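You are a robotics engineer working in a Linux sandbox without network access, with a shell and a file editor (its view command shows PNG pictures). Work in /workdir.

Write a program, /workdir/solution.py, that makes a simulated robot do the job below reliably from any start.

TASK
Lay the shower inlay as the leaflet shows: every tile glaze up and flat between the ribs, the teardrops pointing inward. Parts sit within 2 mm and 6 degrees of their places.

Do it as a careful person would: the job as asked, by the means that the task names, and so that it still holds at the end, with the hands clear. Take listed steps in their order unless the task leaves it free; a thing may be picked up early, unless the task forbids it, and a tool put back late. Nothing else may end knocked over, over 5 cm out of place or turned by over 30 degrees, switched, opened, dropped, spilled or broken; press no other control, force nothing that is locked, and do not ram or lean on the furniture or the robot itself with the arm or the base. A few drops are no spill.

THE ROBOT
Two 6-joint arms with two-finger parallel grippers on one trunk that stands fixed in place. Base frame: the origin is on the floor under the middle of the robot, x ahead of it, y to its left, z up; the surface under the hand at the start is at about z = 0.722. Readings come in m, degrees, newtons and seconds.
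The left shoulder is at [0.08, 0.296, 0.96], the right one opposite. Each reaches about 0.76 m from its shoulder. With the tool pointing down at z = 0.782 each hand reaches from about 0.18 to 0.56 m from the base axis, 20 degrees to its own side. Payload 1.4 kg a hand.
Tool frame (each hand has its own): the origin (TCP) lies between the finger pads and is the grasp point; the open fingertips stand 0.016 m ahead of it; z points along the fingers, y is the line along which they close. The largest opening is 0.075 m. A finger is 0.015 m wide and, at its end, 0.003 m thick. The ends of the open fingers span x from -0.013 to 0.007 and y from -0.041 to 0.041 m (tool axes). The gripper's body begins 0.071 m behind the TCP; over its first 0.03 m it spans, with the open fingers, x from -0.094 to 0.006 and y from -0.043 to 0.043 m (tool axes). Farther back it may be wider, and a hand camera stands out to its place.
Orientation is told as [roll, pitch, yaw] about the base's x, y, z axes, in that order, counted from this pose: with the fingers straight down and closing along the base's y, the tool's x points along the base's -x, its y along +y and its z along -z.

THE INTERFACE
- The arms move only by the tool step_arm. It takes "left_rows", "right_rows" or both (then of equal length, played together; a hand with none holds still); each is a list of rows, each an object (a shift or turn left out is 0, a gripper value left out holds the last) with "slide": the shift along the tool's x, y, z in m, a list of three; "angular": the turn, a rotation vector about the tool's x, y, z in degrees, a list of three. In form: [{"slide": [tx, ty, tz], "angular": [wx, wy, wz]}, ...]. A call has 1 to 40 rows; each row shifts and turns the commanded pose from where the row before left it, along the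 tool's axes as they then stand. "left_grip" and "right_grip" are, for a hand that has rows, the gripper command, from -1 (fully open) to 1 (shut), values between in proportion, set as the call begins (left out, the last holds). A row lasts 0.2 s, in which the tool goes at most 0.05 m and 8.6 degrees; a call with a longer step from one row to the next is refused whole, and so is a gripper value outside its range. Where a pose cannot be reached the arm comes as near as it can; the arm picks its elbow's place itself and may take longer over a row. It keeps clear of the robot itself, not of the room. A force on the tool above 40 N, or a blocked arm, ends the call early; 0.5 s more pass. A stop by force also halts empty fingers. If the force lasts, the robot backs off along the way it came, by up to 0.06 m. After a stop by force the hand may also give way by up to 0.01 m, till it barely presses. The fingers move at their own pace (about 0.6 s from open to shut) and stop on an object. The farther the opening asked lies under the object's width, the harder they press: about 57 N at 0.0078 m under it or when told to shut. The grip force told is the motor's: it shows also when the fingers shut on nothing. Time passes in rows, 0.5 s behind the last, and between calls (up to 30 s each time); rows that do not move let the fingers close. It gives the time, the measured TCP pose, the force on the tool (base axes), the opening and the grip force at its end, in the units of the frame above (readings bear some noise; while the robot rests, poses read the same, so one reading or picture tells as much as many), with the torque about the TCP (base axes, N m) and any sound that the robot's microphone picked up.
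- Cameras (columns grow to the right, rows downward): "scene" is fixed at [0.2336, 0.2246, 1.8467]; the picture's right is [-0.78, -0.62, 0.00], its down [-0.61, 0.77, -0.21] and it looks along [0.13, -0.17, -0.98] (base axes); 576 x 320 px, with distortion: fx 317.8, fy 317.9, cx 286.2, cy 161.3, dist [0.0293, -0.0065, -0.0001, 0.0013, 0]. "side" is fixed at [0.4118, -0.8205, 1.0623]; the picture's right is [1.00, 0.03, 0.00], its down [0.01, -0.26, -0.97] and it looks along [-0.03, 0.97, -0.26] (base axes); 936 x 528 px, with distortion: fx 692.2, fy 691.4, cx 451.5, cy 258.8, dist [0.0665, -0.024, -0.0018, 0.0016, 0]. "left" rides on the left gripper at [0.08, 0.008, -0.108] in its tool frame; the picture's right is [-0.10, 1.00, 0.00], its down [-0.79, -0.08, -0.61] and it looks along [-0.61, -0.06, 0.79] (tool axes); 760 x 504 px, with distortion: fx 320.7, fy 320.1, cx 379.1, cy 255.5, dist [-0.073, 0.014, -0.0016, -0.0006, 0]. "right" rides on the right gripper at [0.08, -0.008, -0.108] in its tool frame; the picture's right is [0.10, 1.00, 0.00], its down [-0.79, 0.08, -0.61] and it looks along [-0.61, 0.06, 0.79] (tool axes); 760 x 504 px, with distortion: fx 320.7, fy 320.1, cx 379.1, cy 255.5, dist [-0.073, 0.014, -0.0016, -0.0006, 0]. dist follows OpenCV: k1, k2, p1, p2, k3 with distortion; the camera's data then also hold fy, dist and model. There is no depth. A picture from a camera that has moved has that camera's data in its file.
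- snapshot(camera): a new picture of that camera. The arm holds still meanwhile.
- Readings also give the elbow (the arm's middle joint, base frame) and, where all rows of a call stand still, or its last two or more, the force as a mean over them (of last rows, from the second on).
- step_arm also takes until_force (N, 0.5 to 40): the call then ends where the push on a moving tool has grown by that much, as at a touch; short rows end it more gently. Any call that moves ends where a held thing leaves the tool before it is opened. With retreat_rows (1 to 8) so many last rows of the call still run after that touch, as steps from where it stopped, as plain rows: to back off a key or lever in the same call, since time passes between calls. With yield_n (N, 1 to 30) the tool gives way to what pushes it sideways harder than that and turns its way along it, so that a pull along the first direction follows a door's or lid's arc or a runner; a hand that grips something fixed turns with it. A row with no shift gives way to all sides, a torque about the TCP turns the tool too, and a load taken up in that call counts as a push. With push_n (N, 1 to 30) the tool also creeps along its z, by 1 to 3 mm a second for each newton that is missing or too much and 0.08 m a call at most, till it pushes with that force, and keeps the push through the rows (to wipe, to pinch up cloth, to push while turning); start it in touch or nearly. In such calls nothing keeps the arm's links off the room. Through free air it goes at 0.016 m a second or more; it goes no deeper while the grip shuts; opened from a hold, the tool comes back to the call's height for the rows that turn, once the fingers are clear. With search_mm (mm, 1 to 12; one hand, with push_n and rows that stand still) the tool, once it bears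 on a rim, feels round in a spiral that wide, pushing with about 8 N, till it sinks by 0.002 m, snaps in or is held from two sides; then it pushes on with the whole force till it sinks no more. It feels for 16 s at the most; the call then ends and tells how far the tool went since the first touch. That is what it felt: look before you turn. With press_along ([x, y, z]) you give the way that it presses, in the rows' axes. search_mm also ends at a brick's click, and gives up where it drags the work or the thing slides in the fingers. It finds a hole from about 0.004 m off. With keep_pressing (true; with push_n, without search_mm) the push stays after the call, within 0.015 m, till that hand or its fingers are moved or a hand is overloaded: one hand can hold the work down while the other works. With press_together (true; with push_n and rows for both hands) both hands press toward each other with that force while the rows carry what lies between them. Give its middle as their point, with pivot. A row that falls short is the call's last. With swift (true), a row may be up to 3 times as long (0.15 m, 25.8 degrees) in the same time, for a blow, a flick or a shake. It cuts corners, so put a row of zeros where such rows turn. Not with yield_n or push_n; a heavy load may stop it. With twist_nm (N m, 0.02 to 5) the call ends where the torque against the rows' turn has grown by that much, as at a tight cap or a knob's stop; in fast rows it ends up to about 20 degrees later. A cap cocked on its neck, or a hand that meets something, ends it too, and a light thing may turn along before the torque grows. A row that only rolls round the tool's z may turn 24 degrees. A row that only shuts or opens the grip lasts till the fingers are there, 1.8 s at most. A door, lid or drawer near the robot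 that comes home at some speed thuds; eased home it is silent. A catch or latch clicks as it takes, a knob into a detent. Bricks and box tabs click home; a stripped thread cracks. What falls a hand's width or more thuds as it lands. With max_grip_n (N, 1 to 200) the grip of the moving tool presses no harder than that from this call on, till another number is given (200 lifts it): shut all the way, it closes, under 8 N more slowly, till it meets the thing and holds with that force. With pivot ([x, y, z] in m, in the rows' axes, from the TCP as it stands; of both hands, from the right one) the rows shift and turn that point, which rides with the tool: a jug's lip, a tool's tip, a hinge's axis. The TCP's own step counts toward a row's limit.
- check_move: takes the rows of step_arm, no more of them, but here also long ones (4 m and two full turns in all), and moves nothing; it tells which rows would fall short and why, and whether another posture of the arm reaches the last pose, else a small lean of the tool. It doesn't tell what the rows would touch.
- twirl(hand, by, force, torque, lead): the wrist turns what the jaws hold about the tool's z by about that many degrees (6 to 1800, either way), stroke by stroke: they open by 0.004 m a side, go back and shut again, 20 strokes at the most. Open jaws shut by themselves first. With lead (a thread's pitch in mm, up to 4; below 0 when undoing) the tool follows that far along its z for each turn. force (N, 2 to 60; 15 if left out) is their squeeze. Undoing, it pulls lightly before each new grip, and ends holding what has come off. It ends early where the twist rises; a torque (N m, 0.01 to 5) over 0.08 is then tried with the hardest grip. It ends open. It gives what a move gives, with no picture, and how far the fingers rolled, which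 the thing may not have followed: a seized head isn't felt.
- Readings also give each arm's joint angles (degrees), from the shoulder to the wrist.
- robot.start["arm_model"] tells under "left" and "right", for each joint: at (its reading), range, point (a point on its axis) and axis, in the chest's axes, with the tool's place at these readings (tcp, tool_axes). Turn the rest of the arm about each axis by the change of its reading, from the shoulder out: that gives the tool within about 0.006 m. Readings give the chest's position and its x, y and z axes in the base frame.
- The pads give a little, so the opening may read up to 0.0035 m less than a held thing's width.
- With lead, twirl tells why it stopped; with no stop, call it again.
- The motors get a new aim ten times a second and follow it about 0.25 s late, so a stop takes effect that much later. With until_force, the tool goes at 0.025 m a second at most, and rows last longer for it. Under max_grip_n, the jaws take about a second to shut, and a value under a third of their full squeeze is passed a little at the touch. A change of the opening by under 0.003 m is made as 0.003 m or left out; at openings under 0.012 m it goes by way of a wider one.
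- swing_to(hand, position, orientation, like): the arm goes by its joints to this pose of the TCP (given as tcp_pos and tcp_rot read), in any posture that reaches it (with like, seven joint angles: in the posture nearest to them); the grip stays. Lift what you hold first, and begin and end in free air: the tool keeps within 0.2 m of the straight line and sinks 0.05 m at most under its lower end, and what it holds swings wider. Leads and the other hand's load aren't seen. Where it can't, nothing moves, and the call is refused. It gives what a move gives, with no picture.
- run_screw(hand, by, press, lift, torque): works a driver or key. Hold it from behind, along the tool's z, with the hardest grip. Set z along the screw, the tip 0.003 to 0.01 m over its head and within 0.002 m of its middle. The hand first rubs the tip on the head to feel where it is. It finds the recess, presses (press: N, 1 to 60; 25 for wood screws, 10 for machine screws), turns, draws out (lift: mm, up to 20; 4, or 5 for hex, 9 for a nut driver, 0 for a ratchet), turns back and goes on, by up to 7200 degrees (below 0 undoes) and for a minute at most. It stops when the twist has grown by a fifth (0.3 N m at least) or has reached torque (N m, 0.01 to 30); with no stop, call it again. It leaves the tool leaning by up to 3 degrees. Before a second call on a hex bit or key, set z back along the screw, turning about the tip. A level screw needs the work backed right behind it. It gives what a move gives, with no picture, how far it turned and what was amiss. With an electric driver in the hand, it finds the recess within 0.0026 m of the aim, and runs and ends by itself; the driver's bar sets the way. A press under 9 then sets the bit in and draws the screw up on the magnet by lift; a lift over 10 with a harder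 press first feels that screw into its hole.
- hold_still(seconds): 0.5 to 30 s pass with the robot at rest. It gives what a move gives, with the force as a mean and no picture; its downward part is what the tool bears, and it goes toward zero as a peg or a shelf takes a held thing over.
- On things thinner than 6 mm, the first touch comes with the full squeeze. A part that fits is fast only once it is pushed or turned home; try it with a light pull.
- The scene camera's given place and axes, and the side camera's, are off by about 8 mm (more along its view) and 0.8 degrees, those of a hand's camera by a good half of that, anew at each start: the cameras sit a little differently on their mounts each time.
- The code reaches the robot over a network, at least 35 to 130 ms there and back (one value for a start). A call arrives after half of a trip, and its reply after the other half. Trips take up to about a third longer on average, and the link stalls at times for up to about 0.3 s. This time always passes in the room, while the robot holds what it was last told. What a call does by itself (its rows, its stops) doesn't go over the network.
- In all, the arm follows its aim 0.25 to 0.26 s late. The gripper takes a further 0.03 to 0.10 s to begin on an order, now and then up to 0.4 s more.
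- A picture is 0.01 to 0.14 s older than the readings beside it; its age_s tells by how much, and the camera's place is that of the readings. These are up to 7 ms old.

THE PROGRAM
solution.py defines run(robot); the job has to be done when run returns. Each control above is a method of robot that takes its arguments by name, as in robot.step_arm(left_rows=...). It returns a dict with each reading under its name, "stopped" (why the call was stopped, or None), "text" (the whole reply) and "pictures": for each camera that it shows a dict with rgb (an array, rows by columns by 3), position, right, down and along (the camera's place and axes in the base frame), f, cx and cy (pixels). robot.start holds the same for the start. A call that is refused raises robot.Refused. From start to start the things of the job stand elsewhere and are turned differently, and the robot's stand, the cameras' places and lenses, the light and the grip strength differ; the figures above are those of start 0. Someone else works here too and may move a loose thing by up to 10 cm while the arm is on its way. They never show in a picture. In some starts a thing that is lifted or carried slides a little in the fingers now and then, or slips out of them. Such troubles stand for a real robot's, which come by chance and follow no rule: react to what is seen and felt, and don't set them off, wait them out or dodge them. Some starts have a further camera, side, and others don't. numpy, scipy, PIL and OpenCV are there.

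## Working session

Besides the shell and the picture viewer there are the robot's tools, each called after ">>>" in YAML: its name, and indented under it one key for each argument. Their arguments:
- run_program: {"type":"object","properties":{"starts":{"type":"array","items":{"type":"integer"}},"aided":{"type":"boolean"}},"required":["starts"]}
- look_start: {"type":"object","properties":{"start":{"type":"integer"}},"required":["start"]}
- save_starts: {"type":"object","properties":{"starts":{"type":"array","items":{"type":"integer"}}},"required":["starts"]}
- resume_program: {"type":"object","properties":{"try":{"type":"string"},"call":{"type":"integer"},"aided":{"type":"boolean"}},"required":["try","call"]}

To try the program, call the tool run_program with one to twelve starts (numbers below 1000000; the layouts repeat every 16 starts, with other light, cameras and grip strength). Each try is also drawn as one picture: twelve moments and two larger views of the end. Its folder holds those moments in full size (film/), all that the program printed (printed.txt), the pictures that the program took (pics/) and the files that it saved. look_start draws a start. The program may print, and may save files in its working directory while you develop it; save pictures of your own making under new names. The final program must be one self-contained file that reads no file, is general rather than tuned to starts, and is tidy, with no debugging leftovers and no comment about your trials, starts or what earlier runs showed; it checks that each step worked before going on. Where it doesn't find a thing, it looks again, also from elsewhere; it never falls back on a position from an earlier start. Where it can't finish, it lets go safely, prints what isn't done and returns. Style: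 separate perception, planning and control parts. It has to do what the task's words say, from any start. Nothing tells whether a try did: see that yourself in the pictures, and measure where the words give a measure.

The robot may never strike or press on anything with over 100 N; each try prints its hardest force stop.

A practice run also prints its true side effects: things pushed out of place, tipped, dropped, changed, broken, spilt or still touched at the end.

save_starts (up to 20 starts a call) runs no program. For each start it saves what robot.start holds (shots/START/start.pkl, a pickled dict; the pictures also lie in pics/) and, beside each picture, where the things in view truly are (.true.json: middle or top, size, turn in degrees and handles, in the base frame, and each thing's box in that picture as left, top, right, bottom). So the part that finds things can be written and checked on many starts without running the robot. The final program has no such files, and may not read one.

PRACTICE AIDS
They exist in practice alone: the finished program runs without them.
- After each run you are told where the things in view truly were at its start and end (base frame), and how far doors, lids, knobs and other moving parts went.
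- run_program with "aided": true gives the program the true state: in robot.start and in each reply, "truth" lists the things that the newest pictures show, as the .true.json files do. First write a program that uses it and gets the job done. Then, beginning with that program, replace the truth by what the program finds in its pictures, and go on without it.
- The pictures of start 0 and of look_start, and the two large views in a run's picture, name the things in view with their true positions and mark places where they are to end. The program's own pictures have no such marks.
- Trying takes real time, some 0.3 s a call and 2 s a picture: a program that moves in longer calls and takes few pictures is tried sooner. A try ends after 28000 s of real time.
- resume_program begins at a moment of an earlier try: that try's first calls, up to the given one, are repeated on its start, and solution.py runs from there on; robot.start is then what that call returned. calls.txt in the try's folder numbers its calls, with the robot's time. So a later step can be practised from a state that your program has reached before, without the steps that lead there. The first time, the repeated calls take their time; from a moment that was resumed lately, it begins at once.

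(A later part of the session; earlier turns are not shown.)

```bash
cd /workdir && cat src/65_plans.py
```

```text
# ======================================================================================
# Planning: grasps, transfers and drags
# ======================================================================================

DEPTHS = {"octagon": 5 * MM, "dot": 5 * MM, "strip": 6.5 * MM}
RELEASE = 5 * MM
LOWEST = 6 * MM
STRIP_ROLLS = np.array([0, 4, -4, 8, -8, 12, -12, 16, -16]) * DEG


def grasp_pose(shape, face, lean, offset, roll, opening, depth):
    """The hand in the tile's frame, with the part of the pads that touches centred on it."""
    _, width, height = SIZES[shape]
    bearing = depth * (1 / np.tan(max(21 * DEG + lean, 21 * DEG)) - np.tan(lean)) / 3
    bearing += 2 * MM * max(-lean / (21 * DEG), 0)
    sine, cosine = abs(np.sin(roll)), np.cos(roll)
    wanted = depth * (1 - cosine) + width / 2 * sine
    possible = (height - depth - (opening / 2 + 3 * MM) * sine - 1.2 * MM) / cosine
    middle = flat(0, 0, 0, face * 2 * np.pi / SYMMETRY[shape]) @ shift(-offset - bearing, 0, height - depth)
    return middle @ pose(attitude(0.0, 0.0, roll)) @ pose(attitude(0.0, lean), (0, 0, -min(wanted, possible)))


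class Grasps:
    """The ways to take a tile of one shape, by style, face and hold.

    The hold (lean and offset) lasts till the tile is set down. The style (roll, opening and
    depth) matters only for taking it, as the tile turns flush with the pads.
    """

    def __init__(self, shape):
        width, depth = SIZES[shape][1], DEPTHS[shape]
        if shape == "strip":
            offsets = np.array([45, 60, 75, 90]) * MM
            styles = [(roll * DEG, width + play * MM, depth, (roll / 14) ** 2 + (13 - play) / 10)
                      for roll in (0, 8, -8, 15, -15, 21, -21, 26, -26) for play in (13, 9)]
        else:
            offsets = [0.0]
            styles = [(0.0, width + play * MM, part * depth, (13 - play) / 12 + 5 * (1 - part))
                      for play in (13, 7) for part in (1, 0.65)]
        holds = list(itertools.product(np.arange(-15, 41, 5) * DEG, offsets))
        self.poses = np.array([[[grasp_pose(shape, face, *hold, *style[:3]) for hold in holds]
                                for face in range(SYMMETRY[shape])] for style in styles])
        self.openings, self.style_costs = np.array(styles).T[[1, 3]]
        best, breadth = np.array((-5, 16) if shape == "strip" else (-12, 35)) * DEG
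        self.hold_costs = np.array([((lean - best) / breadth) ** 2 + (offset / 0.08) ** 4
                                    for lean, offset in holds])


GRASPS = {shape: Grasps(shape) for shape in SIZES}


def settled_grip(hand_pose, tile, grasp):
    """The tile's pose in the hand once the pads have centred it and turned it flush."""
    face = attitude(angles_of(grasp)[0])[:, 1]
    grip = invert(hand_pose) @ tile.pose
    normal = grip[:3, :3] @ face
    spot = grasp[:3, 3] - face * (grasp[:3, 3] @ face)
    edges = apply(grip, [[*(spot + side * face * tile.width / 2)[:2], tile.height] for side in (-1, 1)])
    turn = Rotation.from_rotvec(np.cross(normal, (0, 1, 0)) / np.sqrt(normal[1])).as_matrix()
    grip = about(edges[edges[:, 2].argmin()], pose(turn)) @ grip
    grip[1, 3] = 0
    return grip


def strip_stages(hand, goal, tray):
    """Where a strip goes in turn: its near end dips into the channel, slides home, and it levels."""
    end = np.sign(invert(hand.grip)[0, 3])
    inward = np.sign((invert(goal) @ tray.pose)[1, 3])
    rolled = goal @ pose(attitude(0.0, 0.0, STRIP_ROLLS))
    margins = hand.margin(raised(rolled, 0.02) @ invert(hand.grip))
    roll = STRIP_ROLLS[np.argmax(np.minimum(margins, 7 * DEG))]
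    tip = (end * hand.load.length / 2, 0, 0)

    def stage(height, back, aside, pitch):
        turn = about(tip, pose(attitude(0.0, -end * pitch * DEG) @ attitude(0.0, 0.0, roll)))
        lift = height * MM + hand.load.width / 2 * abs(np.sin(roll))
        return goal @ shift(-end * back * MM, inward * aside * MM, lift) @ turn

    return [stage(13, 3, 0.9, 2.5), stage(6, 3, 0.7, 2.5), stage(5.5, -0.5, 0.5, 2.2), stage(2, -0.2, 0.2, 0)]


def drag_spot(tile, along, direction):
    """Where to press on a tile. A strip that is drawn sideways tips unless its back edge is hooked."""
    heading = direction @ tile.pose[:2, :2]
    if tile.shape != "strip":
        return np.r_[heading * tile.width / 4, tile.height]
    hooked = abs(heading[1]) > 0.3
    return np.array([along, -np.sign(heading[1]) * hooked * (tile.width / 2 + 1.5 * MM), tile.height])


def dragged(tile, spot, step):
    """Where a tile comes when a fingertip that rests at a spot on it takes a small step."""
    arm = tile.pose[:2, :2] @ spot[:2]
    turn = (arm[0] * step[1] - arm[1] * step[0]) / ((tile.length / 3.7) ** 2 + arm @ arm)
    return Tile(tile.kind, shift(*step) @ about(apply(tile.pose, spot), flat(0, 0, 0, turn)) @ tile.pose)


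class Transfer:
    """A hand takes a tile by a grasp and sets it down at a goal, in a slot or on the table."""

    def __init__(self, cost=np.inf, hand=None, tile=None, grasp=None, opening=None, goal=None):
        self.cost, self.hand, self.tile = cost, hand, tile
        self.grasp, self.opening, self.goal = grasp, opening, goal
        self.slot = None


class Drag:
    """A hand presses its shut fingertips on a tile and draws it along a way."""

    def __init__(self, cost=np.inf, hand=None, tile=None, contact=None, way=None):
        self.cost, self.hand, self.tile = cost, hand, tile
        self.contact, self.way = contact, way
        self.slot = self.end = None


def cheapest(plans):
    return min(plans, key=lambda plan: plan.cost, default=Transfer())


class Planner:
    """Chooses the next tile, the hand and the way, for the world as it is now."""

    EASY = 4.0
    DETOUR = 1.5

    def __init__(self, world, hands):
        self.world, self.hands = world, hands
        self.random = np.random.default_rng(0)
        self.whim = 0.0

    def choose(self, slots):
        """The next thing to do toward filling these slots; its cost is infinite if there is none."""
        stray = self.world.stray()
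        below = stray and self.world.slot_under(stray)
        if below and stray.shape != "strip" and below.nudges < 4:
            return self.nudge(stray, below)
        kinds = [slot.kind for slot in slots]
        tiles = [stray] if stray else [tile for tile in self.world.loose if tile.kind in kinds]
        slots = [slot for slot in self.world.empty() if slot.kind in [tile.kind for tile in tiles]]
        if not slots:
            return Transfer()
        places = [self.places(slot.kind, self.world.place_of(slot), stray) for slot in slots]
        table = [[self.transfer(tile, picks, *place) if tile.kind == slot.kind else Transfer()
                  for slot, place in zip(slots, places)]
                 for tile, picks in zip(tiles, map(self.picks, tiles))]
        costs = np.array([[min(plan.cost, 50 + 50 * (tile.kind != slot.kind))
                           + 0.3 * norm(tile.middle() - self.world.place_of(slot)[:3, 3])
                           for slot, plan in zip(slots, row)] for tile, row in zip(tiles, table)])
        pairs = sorted(zip(*linear_sum_assignment(costs)), key=lambda pair: costs[pair])
        for i, j in pairs:
            plan = table[i][j]
            plan.slot = slots[j]
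            if plan.cost > self.EASY and tiles[i].kind == slots[j].kind:
                plan = cheapest([plan, self.drag(tiles[i], places[j]), self.restage(tiles[i], places[j])])
            if np.isfinite(plan.cost):
                return plan
        return self.make_room(tiles[pairs[0][0]])

    def pose_costs(self, hand, hands, opening, obstacles, room):
        """What it costs to work at each pose: infinite out of reach or too near an obstacle."""
        costs = np.full(hands.shape[:-2], np.inf)
        chance = hand.arm.stretch(hands) < 0.03
        hands = hands[chance]
        if len(hands):
            margin = np.minimum(hand.margin(hands), hand.margin(raised(hands, 0.04)) + 3 * DEG)
            gap, trunk = clearance(hands, hand_points(opening), obstacles), trunk_clearance(hands)
            cost = (np.maximum(1 - margin / (20 * DEG), 0) ** 2 * 1.5 + np.maximum(0.01 - trunk, 0) * 100
                    + np.maximum(room + 2 * MM - gap, 0) / (4 * MM)
                    + self.whim * self.random.random(len(hands)))
            fits = (margin > 3 * DEG) & (gap > room) & (trunk > -0.03)
            fits &= overhang(hands, self.world.tray.pose[0, 3] + 0.22) < 0
            costs[chance] = np.where(fits, cost, np.inf)
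        return costs

    def picks(self, tile, but=None):
        """For each hand, by face and hold: the cost and the style of the best way to take a tile."""
        grasps, obstacles = GRASPS[tile.shape], self.world.obstacles(but or tile)
        results = []
        for hand in self.hands:
            costs = np.empty(grasps.poses.shape[:3])
            for opening in set(grasps.openings):
                styles = grasps.openings == opening
                hands = tile.pose @ grasps.poses[styles]
                costs[styles] = self.pose_costs(hand, hands, opening, obstacles, 1.8 * MM)
            costs += grasps.style_costs[:, None, None] + norm(tile.pose[:2, 3] - hand.arm.base[:2])
            results.append((costs.min(0), costs.argmin(0)))
        return results

    def places(self, kind, goal, but=None):
        """The goal and, for each hand, by face and hold: the cost of setting a tile down there."""
        shape, in_tray = SHAPES[kind], goal[2, 3] > TABLE
        rolls = STRIP_ROLLS if shape == "strip" and in_tray else np.zeros(1)
        above = raised(goal, (LOWEST + 2 * MM) * in_tray) @ pose(attitude(0.0, 0.0, rolls))
        hands, obstacles = above[:, None, None] @ GRASPS[shape].poses[0], self.world.obstacles(but)
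        extra = (rolls[:, None, None] / (8 * DEG)) ** 2 + GRASPS[shape].hold_costs * (1 if in_tray else 0.1)
        return goal, [(self.pose_costs(hand, hands, SIZES[shape][1] + RELEASE, obstacles, MM) + extra).min(0)
                      for hand in self.hands]

    def transfer(self, tile, picks, goal, places):
        """The best way, over both hands and the turns at which the tile looks the same."""
        grasps, count, plans = GRASPS[tile.shape], SYMMETRY[tile.shape], []
        for turn in range(1 if tile.kind == "blue" else count):
            turned = goal @ flat(0, 0, 0, turn * 2 * np.pi / count)
            swing = abs(angles_of(invert(tile.pose) @ turned)[0])
            for hand, (taking, styles), setting in zip(self.hands, picks, places):
                total = taking + np.roll(setting, -turn, axis=0) + 0.2 * swing
                index = np.unravel_index(total.argmin(), total.shape)
                style = styles[index]
                plans.append(Transfer(total[index], hand, tile, grasps.poses[style][index],
                                      grasps.openings[style], turned))
        return cheapest(plans)

    def free_places(self, tile):
        """Poses on the table beside the tray where the tile would have room, the nearest first."""
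        centre, others = self.world.tray.pose[:2, 3], self.world.obstacles(tile)
        offsets = itertools.product(np.arange(-0.08, 0.17, 0.03), np.arange(-0.39, 0.4, 0.03))
        for point in centre + sorted(offsets, key=lambda offset: norm(np.array(offset))):
            for yaw in np.arange(8 if tile.shape == "strip" or tile.kind == "blue" else 1) * 45 * DEG:
                there = Tile(tile.kind, flat(*point, TABLE, yaw))
                outline = there.footprint()
                if (outline[:, 0].min() > centre[0] - 0.12 and np.abs(outline[:, 1]).max() < 0.47
                        and all(gap_between(outline, other) > 0.02 for other, _ in others)):
                    yield there

    def restage(self, tile, place, away_from=None):
        """Carry a tile to a free place from which it is easier to lay."""
        picks, plans = self.picks(tile), []
        if min(costs.min() for costs, _ in picks) == np.inf:
            return Transfer()
        spots = (there for there in self.free_places(tile)
                 if away_from is None or gap_between(there.footprint(), away_from.footprint()) > 0.08)
        for there in itertools.islice(spots, 60):
            plan = self.transfer(tile, picks, *self.places(tile.kind, there.pose, tile))
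            if np.isfinite(plan.cost):
                plan.cost += self.DETOUR + self.transfer(there, self.picks(there, tile), *place).cost
                plans.append(plan)
        return cheapest(plans)

    def make_room(self, stuck):
        """Carry off the nearest neighbour of a tile that can be neither taken nor dragged."""
        others = [tile for tile in self.world.loose if tile is not stuck]
        for tile in sorted(others, key=lambda tile: gap_between(tile.footprint(), stuck.footprint()))[:4]:
            slots = [slot for slot in self.world.empty() if slot.kind == tile.kind] or self.world.slots[-1:]
            plan = self.restage(tile, self.places(tile.kind, self.world.place_of(slots[0])), stuck)
            if np.isfinite(plan.cost):
                return plan
        return Transfer()

    def contact(self, tile, spot, way):
        """The best drag with the fingertips at this spot of a tile, by the hand's poses alone."""
        yaws, leans, rolls = np.array(list(itertools.product(
            range(-105, 106, 15), range(-10, 31, 10), (0, 15, -15, 30, -30, 40, -40, 48, -48, 55, -55)))).T * DEG
        point, obstacles, plans = apply(tile.pose, spot), self.world.obstacles(tile), []
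        for hand in self.hands:
            out = point[:2] - hand.arm.base[:2]
            turns = attitude(np.arctan2(out[1], out[0]) + yaws, leans, rolls)
            lowest = np.outer(-np.sign(rolls), [0, 2.7 * MM, 0])
            hands = pose(turns, point - np.einsum("nij,nj->ni", turns, lowest))
            costs = (leans ** 2 + rolls ** 2) * 1.5 + 0.1 * np.abs(yaws) + norm(out)
            for there in (hands, shift(*way) @ hands):
                costs += self.pose_costs(hand, raised(there, 4 * MM), 0, obstacles, 2 * MM) / 2
            plans.append(Drag(costs.min(), hand, tile, hands[costs.argmin()], way))
        return cheapest(plans)

    def nudge(self, tile, slot):
        """Draw a tile that has come to rest on a rib into its pocket."""
        toward = unit((self.world.place_of(slot) - tile.pose)[:2, 3])
        spot = np.r_[-4 * MM * toward @ tile.pose[:2, :2], tile.height]
        gap = norm((self.world.place_of(slot) - tile.pose)[:2, 3])
        plan = self.contact(tile, spot, toward * (gap + 4 * MM))
        plan.slot = slot
        return plan

    def shortfall(self, tile):
        """By about how far a tile lies beyond an easy grasp."""
        spots = apply(tile.pose, np.outer(np.linspace(-1, 1, 5) * (tile.length - tile.width) / 3, (1, 0, 0)))
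        outs = np.array([spots[:, :2] - hand.arm.base[:2] for hand in self.hands])
        return (norm(outs) - 0.56 - 0.04 * np.abs(unit(outs) @ tile.pose[:2, 0])).min()

    def slides(self, tile, spot, direction):
        """The ways that a tile can be dragged in this direction, each with where it ends."""
        centre = self.world.tray.pose[0, 3]
        others = [(other, min(gap_between(tile.footprint(), other), 6 * MM))
                  for other, _ in self.world.obstacles(tile)]
        start, ends = tile.footprint(), []
        for count in range(1, 10):
            tile = dragged(tile, spot, 0.01 * direction)
            outline = tile.footprint()
            if (outline[:, 0].min() < min(start[:, 0].min(), centre - 0.12)
                    or outline[:, 0].max() > max(start[:, 0].max() + 0.012, centre + 0.22)
                    or np.abs(outline[:, 1]).max() > max(np.abs(start[:, 1]).max(), 0.47)
                    or any(gap_between(outline, other) < least for other, least in others)):
                break
            ends.append((0.01 * count * direction, tile))
        return ends[::-2]

    def drag(self, tile, place):
        """Drag a tile to where it is easier to take, or at least nearer."""
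        options, now = [], self.shortfall(tile)
        alongs = np.array([-100, -55, 0, 55, 100]) * MM if tile.shape == "strip" else [0]
        for along, direction in itertools.product(alongs if tile.on_table() else [], circle(1, 12)):
            spot = drag_spot(tile, along, direction)
            for way, there in self.slides(tile, spot, direction):
                if self.shortfall(there) < max(now - 8 * MM, 0):
                    options.append((self.shortfall(there), spot, way, there))
        plans = []
        for short, spot, way, there in sorted(options, key=lambda option: option[0])[:80]:
            plan = self.contact(tile, spot, way)
            if np.isfinite(plan.cost):
                plan.end, then = there, self.transfer(there, self.picks(there, tile), *place).cost
                plan.cost = self.DETOUR + 0.3 * plan.cost + 5 * norm(way) + min(then, 20 + 100 * max(short, 0))
                plans.append(plan)
        return cheapest(plans)

    def lookout(self):
        """A hand and a pose that show the part of the table that is known least."""
        point = self.world.least_known()
        hand = min(self.hands, key=lambda hand: norm(point[:2] - hand.arm.base[:2]) + 0.08 * hand.parked)
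        out = point[:2] - hand.arm.base[:2]
        yaw = np.arctan2(out[1], out[0]) + self.random.uniform(-70, 70) * DEG
        return hand, viewpoint(hand, point, 0.29, yaw, -5 * DEG)
```

```bash
cd /workdir && cat src/70_hand.py src/80_skills.py src/90_job.py; cat dev_common.py dev_c.py show.py
```

```text
# ======================================================================================
# Control: one hand
# ======================================================================================

class Hand:
    """Moves a hand to true poses, works its fingers and takes its pictures."""

    SHORT = ("out of reach", "would meet")

    def __init__(self, robot, side):
        self.robot, self.side = robot, side
        self.sign = 1 if side == "left" else -1
        self.arm = Arm(robot.start, side)
        self.reply = robot.start
        self.aim = self.reading()
        self.calibration = Calibration(self.arm, self.aim)
        self.nominal_mount = invert(self.aim) @ camera_pose(robot.start["pictures"][side])
        self.mount = self.nominal_mount
        self.load = self.grip = None
        self.parked = False
        self.free_lag = 0.0

    def _read(self, name):
        return self.reply[f"{self.side}_{name}"]

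    def reading(self):
        turn = Rotation.from_euler("xyz", self._read("tcp_rot"), degrees=True).as_matrix()
        return pose(turn @ HAND_IN_TOOL[:3, :3], self._read("tcp_pos")) @ HAND_IN_TOOL

    def opening(self):
        return self._read("gripper_width")

    def force(self):
        return np.array(self._read("force"))

    def where(self):
        return self.calibration.true(self.calibration.reading)

    def lag(self):
        """How far the hand stays above its commanded pose."""
        return self.calibration.reading[2, 3] - self.aim[2, 3]

    def blocked(self):
        return bool(self.reply.get("stopped")) or self.lag() > self.free_lag + 6 * MM

    def margin(self, hands):
        return self.arm.margin(self.calibration.to_read(hands))

    def _play(self, aims, **options):
        """Run the commanded pose through these poses; False if the call ended early."""
        for first in range(0, len(aims), 40):
            chain = np.array([self.aim, *aims[first:first + 40]]) @ invert(HAND_IN_TOOL)
            rows = [{"slide": step[:3, 3].tolist(),
                     "angular": Rotation.from_matrix(step[:3, :3]).as_rotvec(degrees=True).tolist()}
                    for step in invert(chain[:-1]) @ chain[1:]]
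            self.reply = self.robot.step_arm(**{self.side + "_rows": rows}, **options)
            self.calibration.moved(self.reading())
            if self.reply["stopped"] or any(words in self.reply["text"] for words in self.SHORT):
                self.aim = self.reading()
                return False
            self.aim = chain[-1] @ HAND_IN_TOOL
        return True

    def move(self, *waypoints, pace=0.035, **options):
        """Go through true poses, at most pace metres a row."""
        legs = zip((self.where(), *waypoints), waypoints)
        path = [aim for leg in legs for aim in route(self, *leg, pace)]
        lag = twist_between(self.calibration.reading, self.aim)
        fade = np.minimum(np.arange(1, len(path) + 1) / 2, 1)
        aims = [displace(aim, lag * (1 - part)) for aim, part in zip(path, fade)]
        arrived = self._play(aims + aims[-1:], **options)
        self.parked, self.free_lag = False, self.lag()
        return arrived

    def adjust(self, twist, rest=0, **options):
        """Add a small twist to the commanded pose, which keeps what the joints lag behind it."""
        rows = int(max(norm(twist[3:]) / (4 * MM), norm(twist[:3]) / (2 * DEG))) + 1
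        aims = [displace(self.aim, twist * (k + 1) / rows) for k in range(rows)]
        return self._play(aims + aims[-1:] * rest, **options)

    def glide(self, way):
        """Shift the hand slowly, keeping whatever it presses with."""
        start, end = self.calibration.to_read(np.array([self.where(), shift(*way) @ self.where()]))
        return self.adjust(twist_between(start, end), rest=2)

    def set_opening(self, opening, **options):
        grip = float(np.clip(1 - 2 * opening / WIDEST, -1, 1))
        return self._play([self.aim], **{self.side + "_grip": grip}, **options)

    def view(self):
        picture = self.robot.snapshot(camera=self.side)["pictures"][self.side]
        return View(picture, self.where(), self.calibration.uncertainty(), self.mount, self.opening())


# ======================================================================================
# Control: taking, setting down and dragging tiles
# ======================================================================================

class Worker:
    """The skills of the two hands, each steered by its camera."""

    SQUEEZE = {"octagon": 25, "dot": 20, "strip": 45}
    AIM = {"octagon": 0.65 * MM, "dot": 0.55 * MM, "strip": 0.6 * MM}
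    CRUISE = TABLE + 50 * MM
    PRESS = 5 * MM

    def __init__(self, world, hands):
        self.world, self.hands = world, hands

    def park(self, hand):
        if not hand.parked:
            self.cross(hand, flat(0.33, hand.sign * 0.44, 0.90, hand.sign * 0.3))
            hand.parked = True

    def travel(self, hand, *stops, pace=0.035):
        for other in self.hands:
            if other is not hand:
                self.park(other)
        self.cross(hand, *stops, pace=pace)

    def cross(self, hand, *stops, pace=0.035):
        """Rise clear of the tiles, cross over and come down."""
        level = self.CRUISE + 0.015 * bool(hand.load and hand.load.shape == "strip")
        way = [hand.where(), *stops]
        way = [raised(where, max(level - where[2, 3], 0)) for where in way] + [stops[-1]]
        way = [end for start, end in zip([hand.where()] + way, way) if norm(twist_between(start, end)) > 2 * MM]
        if way and not hand.move(*way, pace=pace):
            raise Trouble(f"the {hand.side} hand did not get there")

    def approach(self, hand, tile, where):
        """Come above a pose given in the tile's frame, and find the tile there anew."""
        self.travel(hand, raised(tile.pose @ where, 45 * MM))
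        self.world.look(hand, search=True)
        found = self.world.nearest(tile, 12 * MM)
        if found is None or found.score < 0.55:
            self.world.lose(found or tile)
            raise Trouble("the tile is not where it was")
        turn = angles_of(invert(found.pose) @ tile.pose)[0]
        drift = wrap(turn, 2 * np.pi / SYMMETRY[tile.shape])
        if abs(turn if tile.kind == "blue" else drift) > 10 * DEG:
            raise Trouble("the tile has turned")
        found.pose = found.pose @ flat(0, 0, 0, turn - drift)
        return found

    def close_in(self, hand, tile, where, tolerance):
        """Bring the hand to a pose given in the tile's frame, picture by picture."""
        for attempt in range(6):
            view = self.world.look(hand)
            if tile.score < 0.45:
                raise Trouble("the tile is not where it was")
            error = twist_between(view.hand, tile.pose @ where)
            slack = 1 + 0.15 * attempt
            if (norm(error[3:5]) < tolerance * slack and abs(error[5]) < 1.0 * MM * slack
                    and norm(error[:3]) < 1.8 * DEG * slack or attempt == 5 or hand.blocked()):
                return
            hand.adjust(error * (1 if norm(error[3:]) > 3 * MM else 0.7), rest=1)

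    def take(self, plan):
        hand = plan.hand
        hand.set_opening(plan.opening)
        tile = self.approach(hand, plan.tile, plan.grasp)
        grasp = tile.pose @ plan.grasp
        hand.move(raised(grasp, tile.top() - grasp[2, 3] + 6 * MM), pace=0.02)
        self.close_in(hand, tile, plan.grasp, 1.8 * MM)
        hand.set_opening(0, max_grip_n=self.SQUEEZE[tile.shape])
        if abs(hand.opening() - tile.width + MM) > 3.5 * MM:
            if hand.opening() < 3 * MM and tile.shape == "dot":
                self.world.mirages.append(tile.middle())
            hand.set_opening(plan.opening)
            self.world.lose(tile)
            raise Trouble("the fingers missed the tile")
        self.world.loose.remove(tile)
        hand.load, hand.grip = tile, settled_grip(hand.where(), tile, plan.grasp)
        tile.in_hand, tile.spread = True, World.HELD

    def watch_load(self, hand):
        """Look at the tile in the fingers, and at what lies below it."""
        tile = hand.load
        view = self.world.look(hand)
        if abs(hand.opening() - tile.width + MM) > 4 * MM:
            raise Trouble("the tile has left the fingers")
        return view

    def steer(self, hand, goal, tolerance, window, tries):
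        """Bring the held tile over a goal and into a window of heights above it."""
        tile = hand.load
        marks = prism(tile_outline(tile.shape), 0, 0) / 2
        if tile.shape == "strip":
            marks = np.outer((1, 0), (np.sign(invert(hand.grip)[0, 3]) * tile.length / 2, 0, 0))
        for attempt in range(tries + 1):
            view = self.watch_load(hand)
            miss = apply(goal, marks) - apply(tile.pose, marks)
            high = -miss[0, 2] if tile.shape == "strip" else -miss[:, 2].mean()
            error = twist_between(tile.pose, goal)
            slack = 1 + 0.06 * attempt
            aligned = norm(miss[:, :2]).max() < tolerance * slack and norm(error[:2]) < 1.8 * DEG * slack
            level = window[0] * slack < high < window[1] * slack
            if aligned and level or attempt == tries or hand.blocked():
                return aligned and high < window[1] + 2 * MM
            error[:2] *= norm(error[:2]) > 1.0 * DEG
            error[5] *= not level or tile.shape == "strip" and norm(error[:2]) > 0
            error *= np.where(np.abs(error) > np.repeat((DEG, 2 * MM), 3), 0.95, 0.7)
            hand.adjust(twist_between(view.hand, displace(tile.pose, error) @ invert(tile.pose) @ view.hand), rest=1)

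    def stages(self, hand, plan):
        """The poses that the tile goes through on its way down, with tolerance and height window."""
        tile, goal, aim = hand.load, plan.goal, self.AIM[hand.load.shape]
        if plan.slot is None:
            return [(raised(goal, 1.5 * MM), 3 * MM, (-1.5 * MM, 1.5 * MM))]
        if tile.shape == "strip":
            limits = [(aim * 1.2, (-1.5 * MM, 3 * MM)), (aim * 2, (-2 * MM, 1.5 * MM)),
                      (aim, (-2 * MM, 2 * MM)), (aim * 1.6, (-2 * MM, 1.2 * MM))]
            return [(where, *limit) for where, limit in zip(strip_stages(hand, goal, self.world.tray), limits)]
        heights = np.arange(LOWEST, 13 * MM, 0.25 * MM)
        hands = np.array([raised(goal, height) for height in heights]) @ invert(hand.grip)
        gaps = clearance(hands, hand_points(tile.width + RELEASE), self.world.obstacles())
        height = heights[np.argmax(np.minimum(gaps, 1.5 * MM))]
        return [(raised(goal, 14 * MM), 1.5 * MM, (-2.5 * MM, 4 * MM)),
                (raised(goal, height), aim, (-1.2 * MM, 2 * MM))]

    def set_down(self, plan):
        hand, tile = plan.hand, plan.hand.load
        stages = self.stages(hand, plan)
        above = raised(stages[0][0], 10 * MM) @ invert(hand.grip)
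        inward = (self.world.tray.pose - hand.where())[:2, 3]
        detour = [shift(*0.7 * inward) @ hand.where()] * int(tile.shape == "strip" and inward[0] < -0.12)
        self.travel(hand, *detour, above, pace=0.025)
        for attempt in range(3):
            if attempt:
                hand.move(raised(hand.where(), 14 * MM), pace=0.01)
            if all(self.steer(hand, *stage, 9) for stage in stages):
                break
        self.open_and_rise(hand)
        return Tile(tile.kind, plan.goal)

    def open_and_rise(self, hand):
        hand.set_opening(hand.load.width + RELEASE)
        hand.load = None
        hand.move(raised(hand.where(), 35 * MM), pace=0.015)

    def let_go(self, hand):
        """After a mishap: lower whatever is still held till it touches, and come clear."""
        if hand.load:
            if hand.opening() > 5 * MM:
                hand.adjust(np.r_[0, 0, 0, 0, 0, TABLE - hand.where()[2, 3]], until_force=8)
            self.world.suspect(hand.where()[:3, 3], 0.05, 5)
            self.world.suspect(hand.load.middle(), 0.05, 2)
            self.open_and_rise(hand)

    def drag(self, plan):
        hand = plan.hand
        hand.set_opening(0, max_grip_n=10)
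        where = invert(plan.tile.pose) @ plan.contact
        tile = self.approach(hand, plan.tile, where)
        hover = invert(tile.pose) @ raised(tile.pose @ where, 4 * MM)
        hand.move(raised(tile.pose @ hover, 4 * MM), pace=0.02)
        self.close_in(hand, tile, hover, 1.2 * MM)
        gap = (hand.where() - tile.pose @ where)[2, 3]
        hand.glide([0, 0, -gap - self.PRESS])
        hand.glide([*plan.way, 0])
        hand.glide([*-3 * MM * unit(plan.way) * (tile.shape == "strip"), self.PRESS + 8 * MM])
        hand.move(raised(hand.where(), 30 * MM), pace=0.015)
        return tile


# ======================================================================================
# The job
# ======================================================================================

class Job:
    """Works through the leaflet, one checked action at a time."""

    ACTIONS = 90

    def __init__(self, robot):
        self.hands = [Hand(robot, side) for side in ("left", "right")]
        self.world = World()
        self.planner = Planner(self.world, self.hands)
        self.worker = Worker(self.world, self.hands)
        self.actions = 0

    def prepare(self):
        """Measure each camera's seat on its hand, and each arm's errors against the tray."""
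        for hand in self.hands:
            self.worker.park(hand)
            views = []
            for opening in (WIDEST, 28 * MM):
                hand.set_opening(opening)
                views.append(hand.view())
            hand.mount, _ = find_mount(views)
            hand.set_opening(0, max_grip_n=10)
        for hand in self.hands:
            self.find_tray(hand)
            for yaw, lean in ((-100, 0), (0, 15)):
                centre = self.world.tray.pose[:3, 3]
                self.worker.travel(hand, viewpoint(hand, centre, 0.2, hand.sign * yaw * DEG, lean * DEG))
                self.world.look(hand, search=True)

    def find_tray(self, hand):
        known = [] if self.world.tray is None else [self.world.tray.pose[:2, 3]] * 2
        points = known + [(0.44, 0.05), (0.44, 0.2), (0.44, -0.12), (0.55, 0.05), (0.33, 0.05)]
        for point, yaw in zip(points, itertools.cycle((-60, -20, -85))):
            self.worker.travel(hand, viewpoint(hand, np.r_[point, FLOOR], 0.3, hand.sign * yaw * DEG))
            if self.world.find_tray(hand):
                return
        raise Trouble("the tray was not found")

    def search(self, looks):
        """Look round, each time from elsewhere, till every tile is accounted for."""
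        for _ in range(looks):
            if not self.world.missing():
                return
            hand, where = self.planner.lookout()
            self.worker.travel(hand, where)
            self.world.look(hand, search=True)

    def act(self, plan):
        if isinstance(plan, Drag):
            tile = self.worker.drag(plan)
            tile.pose = plan.end.pose
            self.world.lose(tile)
            self.world.look(plan.hand, search=True)
        else:
            self.worker.take(plan)
            tile = self.worker.set_down(plan)
            if plan.slot:
                self.check(plan.hand, plan.slot)
            else:
                self.world.loose.append(tile)
                self.world.look(plan.hand, search=True)

    def check(self, hand, slot):
        slot.filled = True

    def complete(self, step):
        failures = 0
        while failures < 8 and self.actions < self.ACTIONS and not all(slot.filled for slot in step):
            self.actions += 1
            self.planner.whim = 0.7 * failures
            try:
                self.search(6)
                plan = self.planner.choose([slot for slot in step if not slot.filled])
                if not np.isfinite(plan.cost):
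                    raise Trouble("no tile can be had")
                self.act(plan)
                failures = 0
            except Trouble:
                failures += 1
                for hand in self.hands:
                    self.worker.let_go(hand)

    def work(self):
        self.prepare()
        self.search(24)
        for step in self.world.steps:
            self.complete(step)
        for hand in self.hands:
            self.worker.park(hand)


import pickle,time,traceback
LOG=[]
np.set_printoptions(suppress=True,linewidth=200,precision=2)
U=np.r_[[57.3]*3,[1e3]*3]
OUT=[]
def P(*a):
    if not OUT: OUT.append(open('log.txt','w'))
    print(*a,file=OUT[0],flush=True)
def ang(T): return angles_of(T)/DEG
_look=World.look
def look(self,hand,extra=(),search=False):
    w0=hand.where();loose0=[(t.kind,t.pose) for t in self.loose];g0=hand.grip
    v=_look(self,hand,extra,search)
    n=len(LOG)
    LOG.append(dict(side=hand.side,rgb=cv2.imencode('.png',v.rgb)[1],hand=v.hand,start=w0,cov=v.covariance,mount=v.mount,opening=v.opening,tray=self.tray.pose,f=v.focal[0],fy=v.focal[1],cx=v.centre[0],cy=v.centre[1],dist=v.distortion,
       loose=[(t.kind,t.pose,t.score) for t in self.loose],loose0=loose0,filled=[s.filled for s in self.slots],grip0=g0,load=hand.load and (hand.load.kind,hand.load.pose,hand.load.score),extra=[(t.kind,t.pose,t.score) for t in extra]))
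    s=f'  #{n} {hand.side[0]} sure{int(v.sure)}{int(v.on_tray)} d{twist_between(w0,v.hand)*U} z{(v.hand[2,3]-TABLE)/MM:.1f}'
    if hand.load:
        g=invert(v.hand)@hand.load.pose;s+=f' load {hand.load.score:.2f}/{hand.load.seen} g{g[:3,3]/MM}{ang(g)} w{hand.opening()/MM:.1f}'
    if search: s+=f' loose {len(self.loose)}'
    P(s);return v
World.look=look
_play=Hand._play
def play(self,aims,**o):
    ok=_play(self,aims,**o)
    if not ok: P('  !! play',self.side,self.reply['stopped'],self.reply['text'][:300].replace('\n',' | '))
    return ok
Hand._play=play
_adj=Hand.adjust
def adj(self,tw,*a,**k):
    ok=_adj(self,tw,*a,**k);P('    adjust',tw*U,'lag',twist_between(self.aim,self.reading())[3:]/MM,'F',self.force());return ok
Hand.adjust=adj
def save(robot): pickle.dump(dict(log=LOG,truth=robot.start.get('truth')),open('log.pkl','wb'))
_choose=Planner.choose
def choose(self,slots):
    t0=time.process_time();p=_choose(self,slots);dt=time.process_time()-t0
    if not np.isfinite(p.cost): P('NO PLAN',[str(s) for s in slots],[(t.kind,t.pose[:2,3]) for t in self.world.loose if t.kind in [s.kind for s in slots]],f'{dt:.1f}s')
    elif isinstance(p,Drag): P('PLAN drag',p.tile.kind,p.hand.side,f'{p.cost:.2f}',p.tile.pose[:3,3]/MM,ang(p.tile.pose),'spot',apply(invert(p.tile.pose),p.contact[:3,3])/MM,'att',ang(p.contact),'way',p.way/MM,p.slot,f'{dt:.1f}s t',p.hand.reply['t'])
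    else: P('PLAN take',p.tile.kind,p.hand.side,f'{p.cost:.2f}',p.tile.pose[:3,3]/MM,ang(p.tile.pose),'grasp',ang(p.grasp),(p.grasp[:3,3]/MM).round(1),round(p.opening/MM,1),p.slot or p.goal[:2,3],f'{dt:.1f}s t',p.hand.reply['t'])
    return p
Planner.choose=choose
def _init(self,*a):
    Exception.__init__(self,*a);P('TROUBLE',*a)
Trouble.__init__=_init
_steer=Worker.steer
def steer(self,hand,goal,*a):
    ok=_steer(self,hand,goal,*a);e=invert(goal)@hand.load.pose
    P('  steer',ok,'z',round((goal[2,3]-FLOOR)/MM,1),'err',e[:3,3]/MM,ang(e));return ok
Worker.steer=steer
_take=Worker.take
def take(self,plan):
    _take(self,plan);h=plan.hand;P('  took',round(h.opening()/MM,1),h._read('finger_force'),'grip',h.grip[:3,3]/MM,ang(h.grip))
Worker.take=take
def report(W):
    for t in W.loose: P('LOOSE',t.kind,*(t.pose[:2,3]).round(4),round(ang(t.pose)[0],1),round(t.range,2))
    P('TRAY',*W.tray.pose[:2,3].round(4),round(ang(W.tray.pose)[0],2),'missing',W.missing(),'looks',len(LOG))
def run(robot):
    try: run2(robot)
    except Exception: P(traceback.format_exc())
    save(robot)
def check(self,hand,slot):
    slot.filled=True;P('CHECK',slot,len(LOG));self.world.look(hand)
    T=self.world.place_of(slot);yaw=angles_of(hand.where())[0]
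    self.worker.travel(hand,viewpoint(hand,T[:3,3]+.07*unit(self.world.tray.pose[:3,3]-T[:3,3]),.2,yaw));self.world.look(hand)
Job.check=check
def run2(robot):
    J=Job(robot);W=J.world;K=J.worker
    J.prepare();J.search(24);report(W)
    J.complete(W.steps[0])
    for h in J.hands:
        K.travel(h,viewpoint(h,W.tray.pose[:3,3],.22,-h.sign*70*DEG));W.look(h)
    for h in J.hands: K.park(h)
from core import *
import pickle,sys
np.set_printoptions(suppress=True,linewidth=200,precision=2)
U=np.r_[[57.3]*3,[1e3]*3]
def load(run):
    D=pickle.load(open(f'runs/{run}/log.pkl','rb'));return D['log']
def mkview(e):
    e=dict(e);e['rgb']=cv2.imdecode(e['rgb'],1);return View(e,e['hand'],e['cov'],e['mount'],e['opening'])
def outline(im,v,kind,T,col,k=1,o0=(0,0)):
    t=Tile(kind,T);o=tile_outline(t.shape);n=20
    o=np.concatenate([np.linspace(a,b,n) for a,b in zip(o,np.roll(o,-1,0))])
    p=v.pixels_of(apply(T,np.c_[o,np.full(len(o),t.height)]))
    cv2.polylines(im,[np.round(((p-o0+.5)*k-.5)*16).astype(np.int32)],True,col,1,cv2.LINE_AA,4)
def panel(e,n,crop=None,k=1,draw=True):
    v=mkview(e);x0,y0,w,h=crop or (0,0,760,504)
    im=cv2.resize(v.rgb[y0:y0+h,x0:x0+w],None,fx=k,fy=k,interpolation=cv2.INTER_CUBIC if k>1 else cv2.INTER_AREA)
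    if draw:
        for kind,T,sc in e['loose']:
            if share_in_view(v,Tile(kind,T))>.1: outline(im,v,kind,T,(255,0,255) if sc>.6 else (0,255,255),k,(x0,y0))
        for kind,T,sc in e['extra']+([e['load']] if e['load'] else []): outline(im,v,kind,T,(255,0,0),k,(x0,y0))
    cv2.putText(im,str(n),(4,18),0,.6,(255,255,0),2);return im
if __name__=='__main__':
    L=load(sys.argv[1]);ns=[int(x) for x in sys.argv[2].split(',')];mode=sys.argv[3] if len(sys.argv)>3 else 'f'
    crop,k,c={'f':(None,.66,3),'c':((230,0,300,340),1.25,4),'z':((280,130,200,200),2,4),'F':(None,1,2)}[mode[0]]
    ims=[panel(L[n],n,crop,k,'n' not in mode) for n in ns];c=min(c,len(ims))
    while len(ims)%c: ims.append(ims[0]*0)
    cv2.imwrite('tmp/v.png',np.vstack([np.hstack(ims[i:i+c]) for i in range(0,len(ims),c)])[...,::-1])
```

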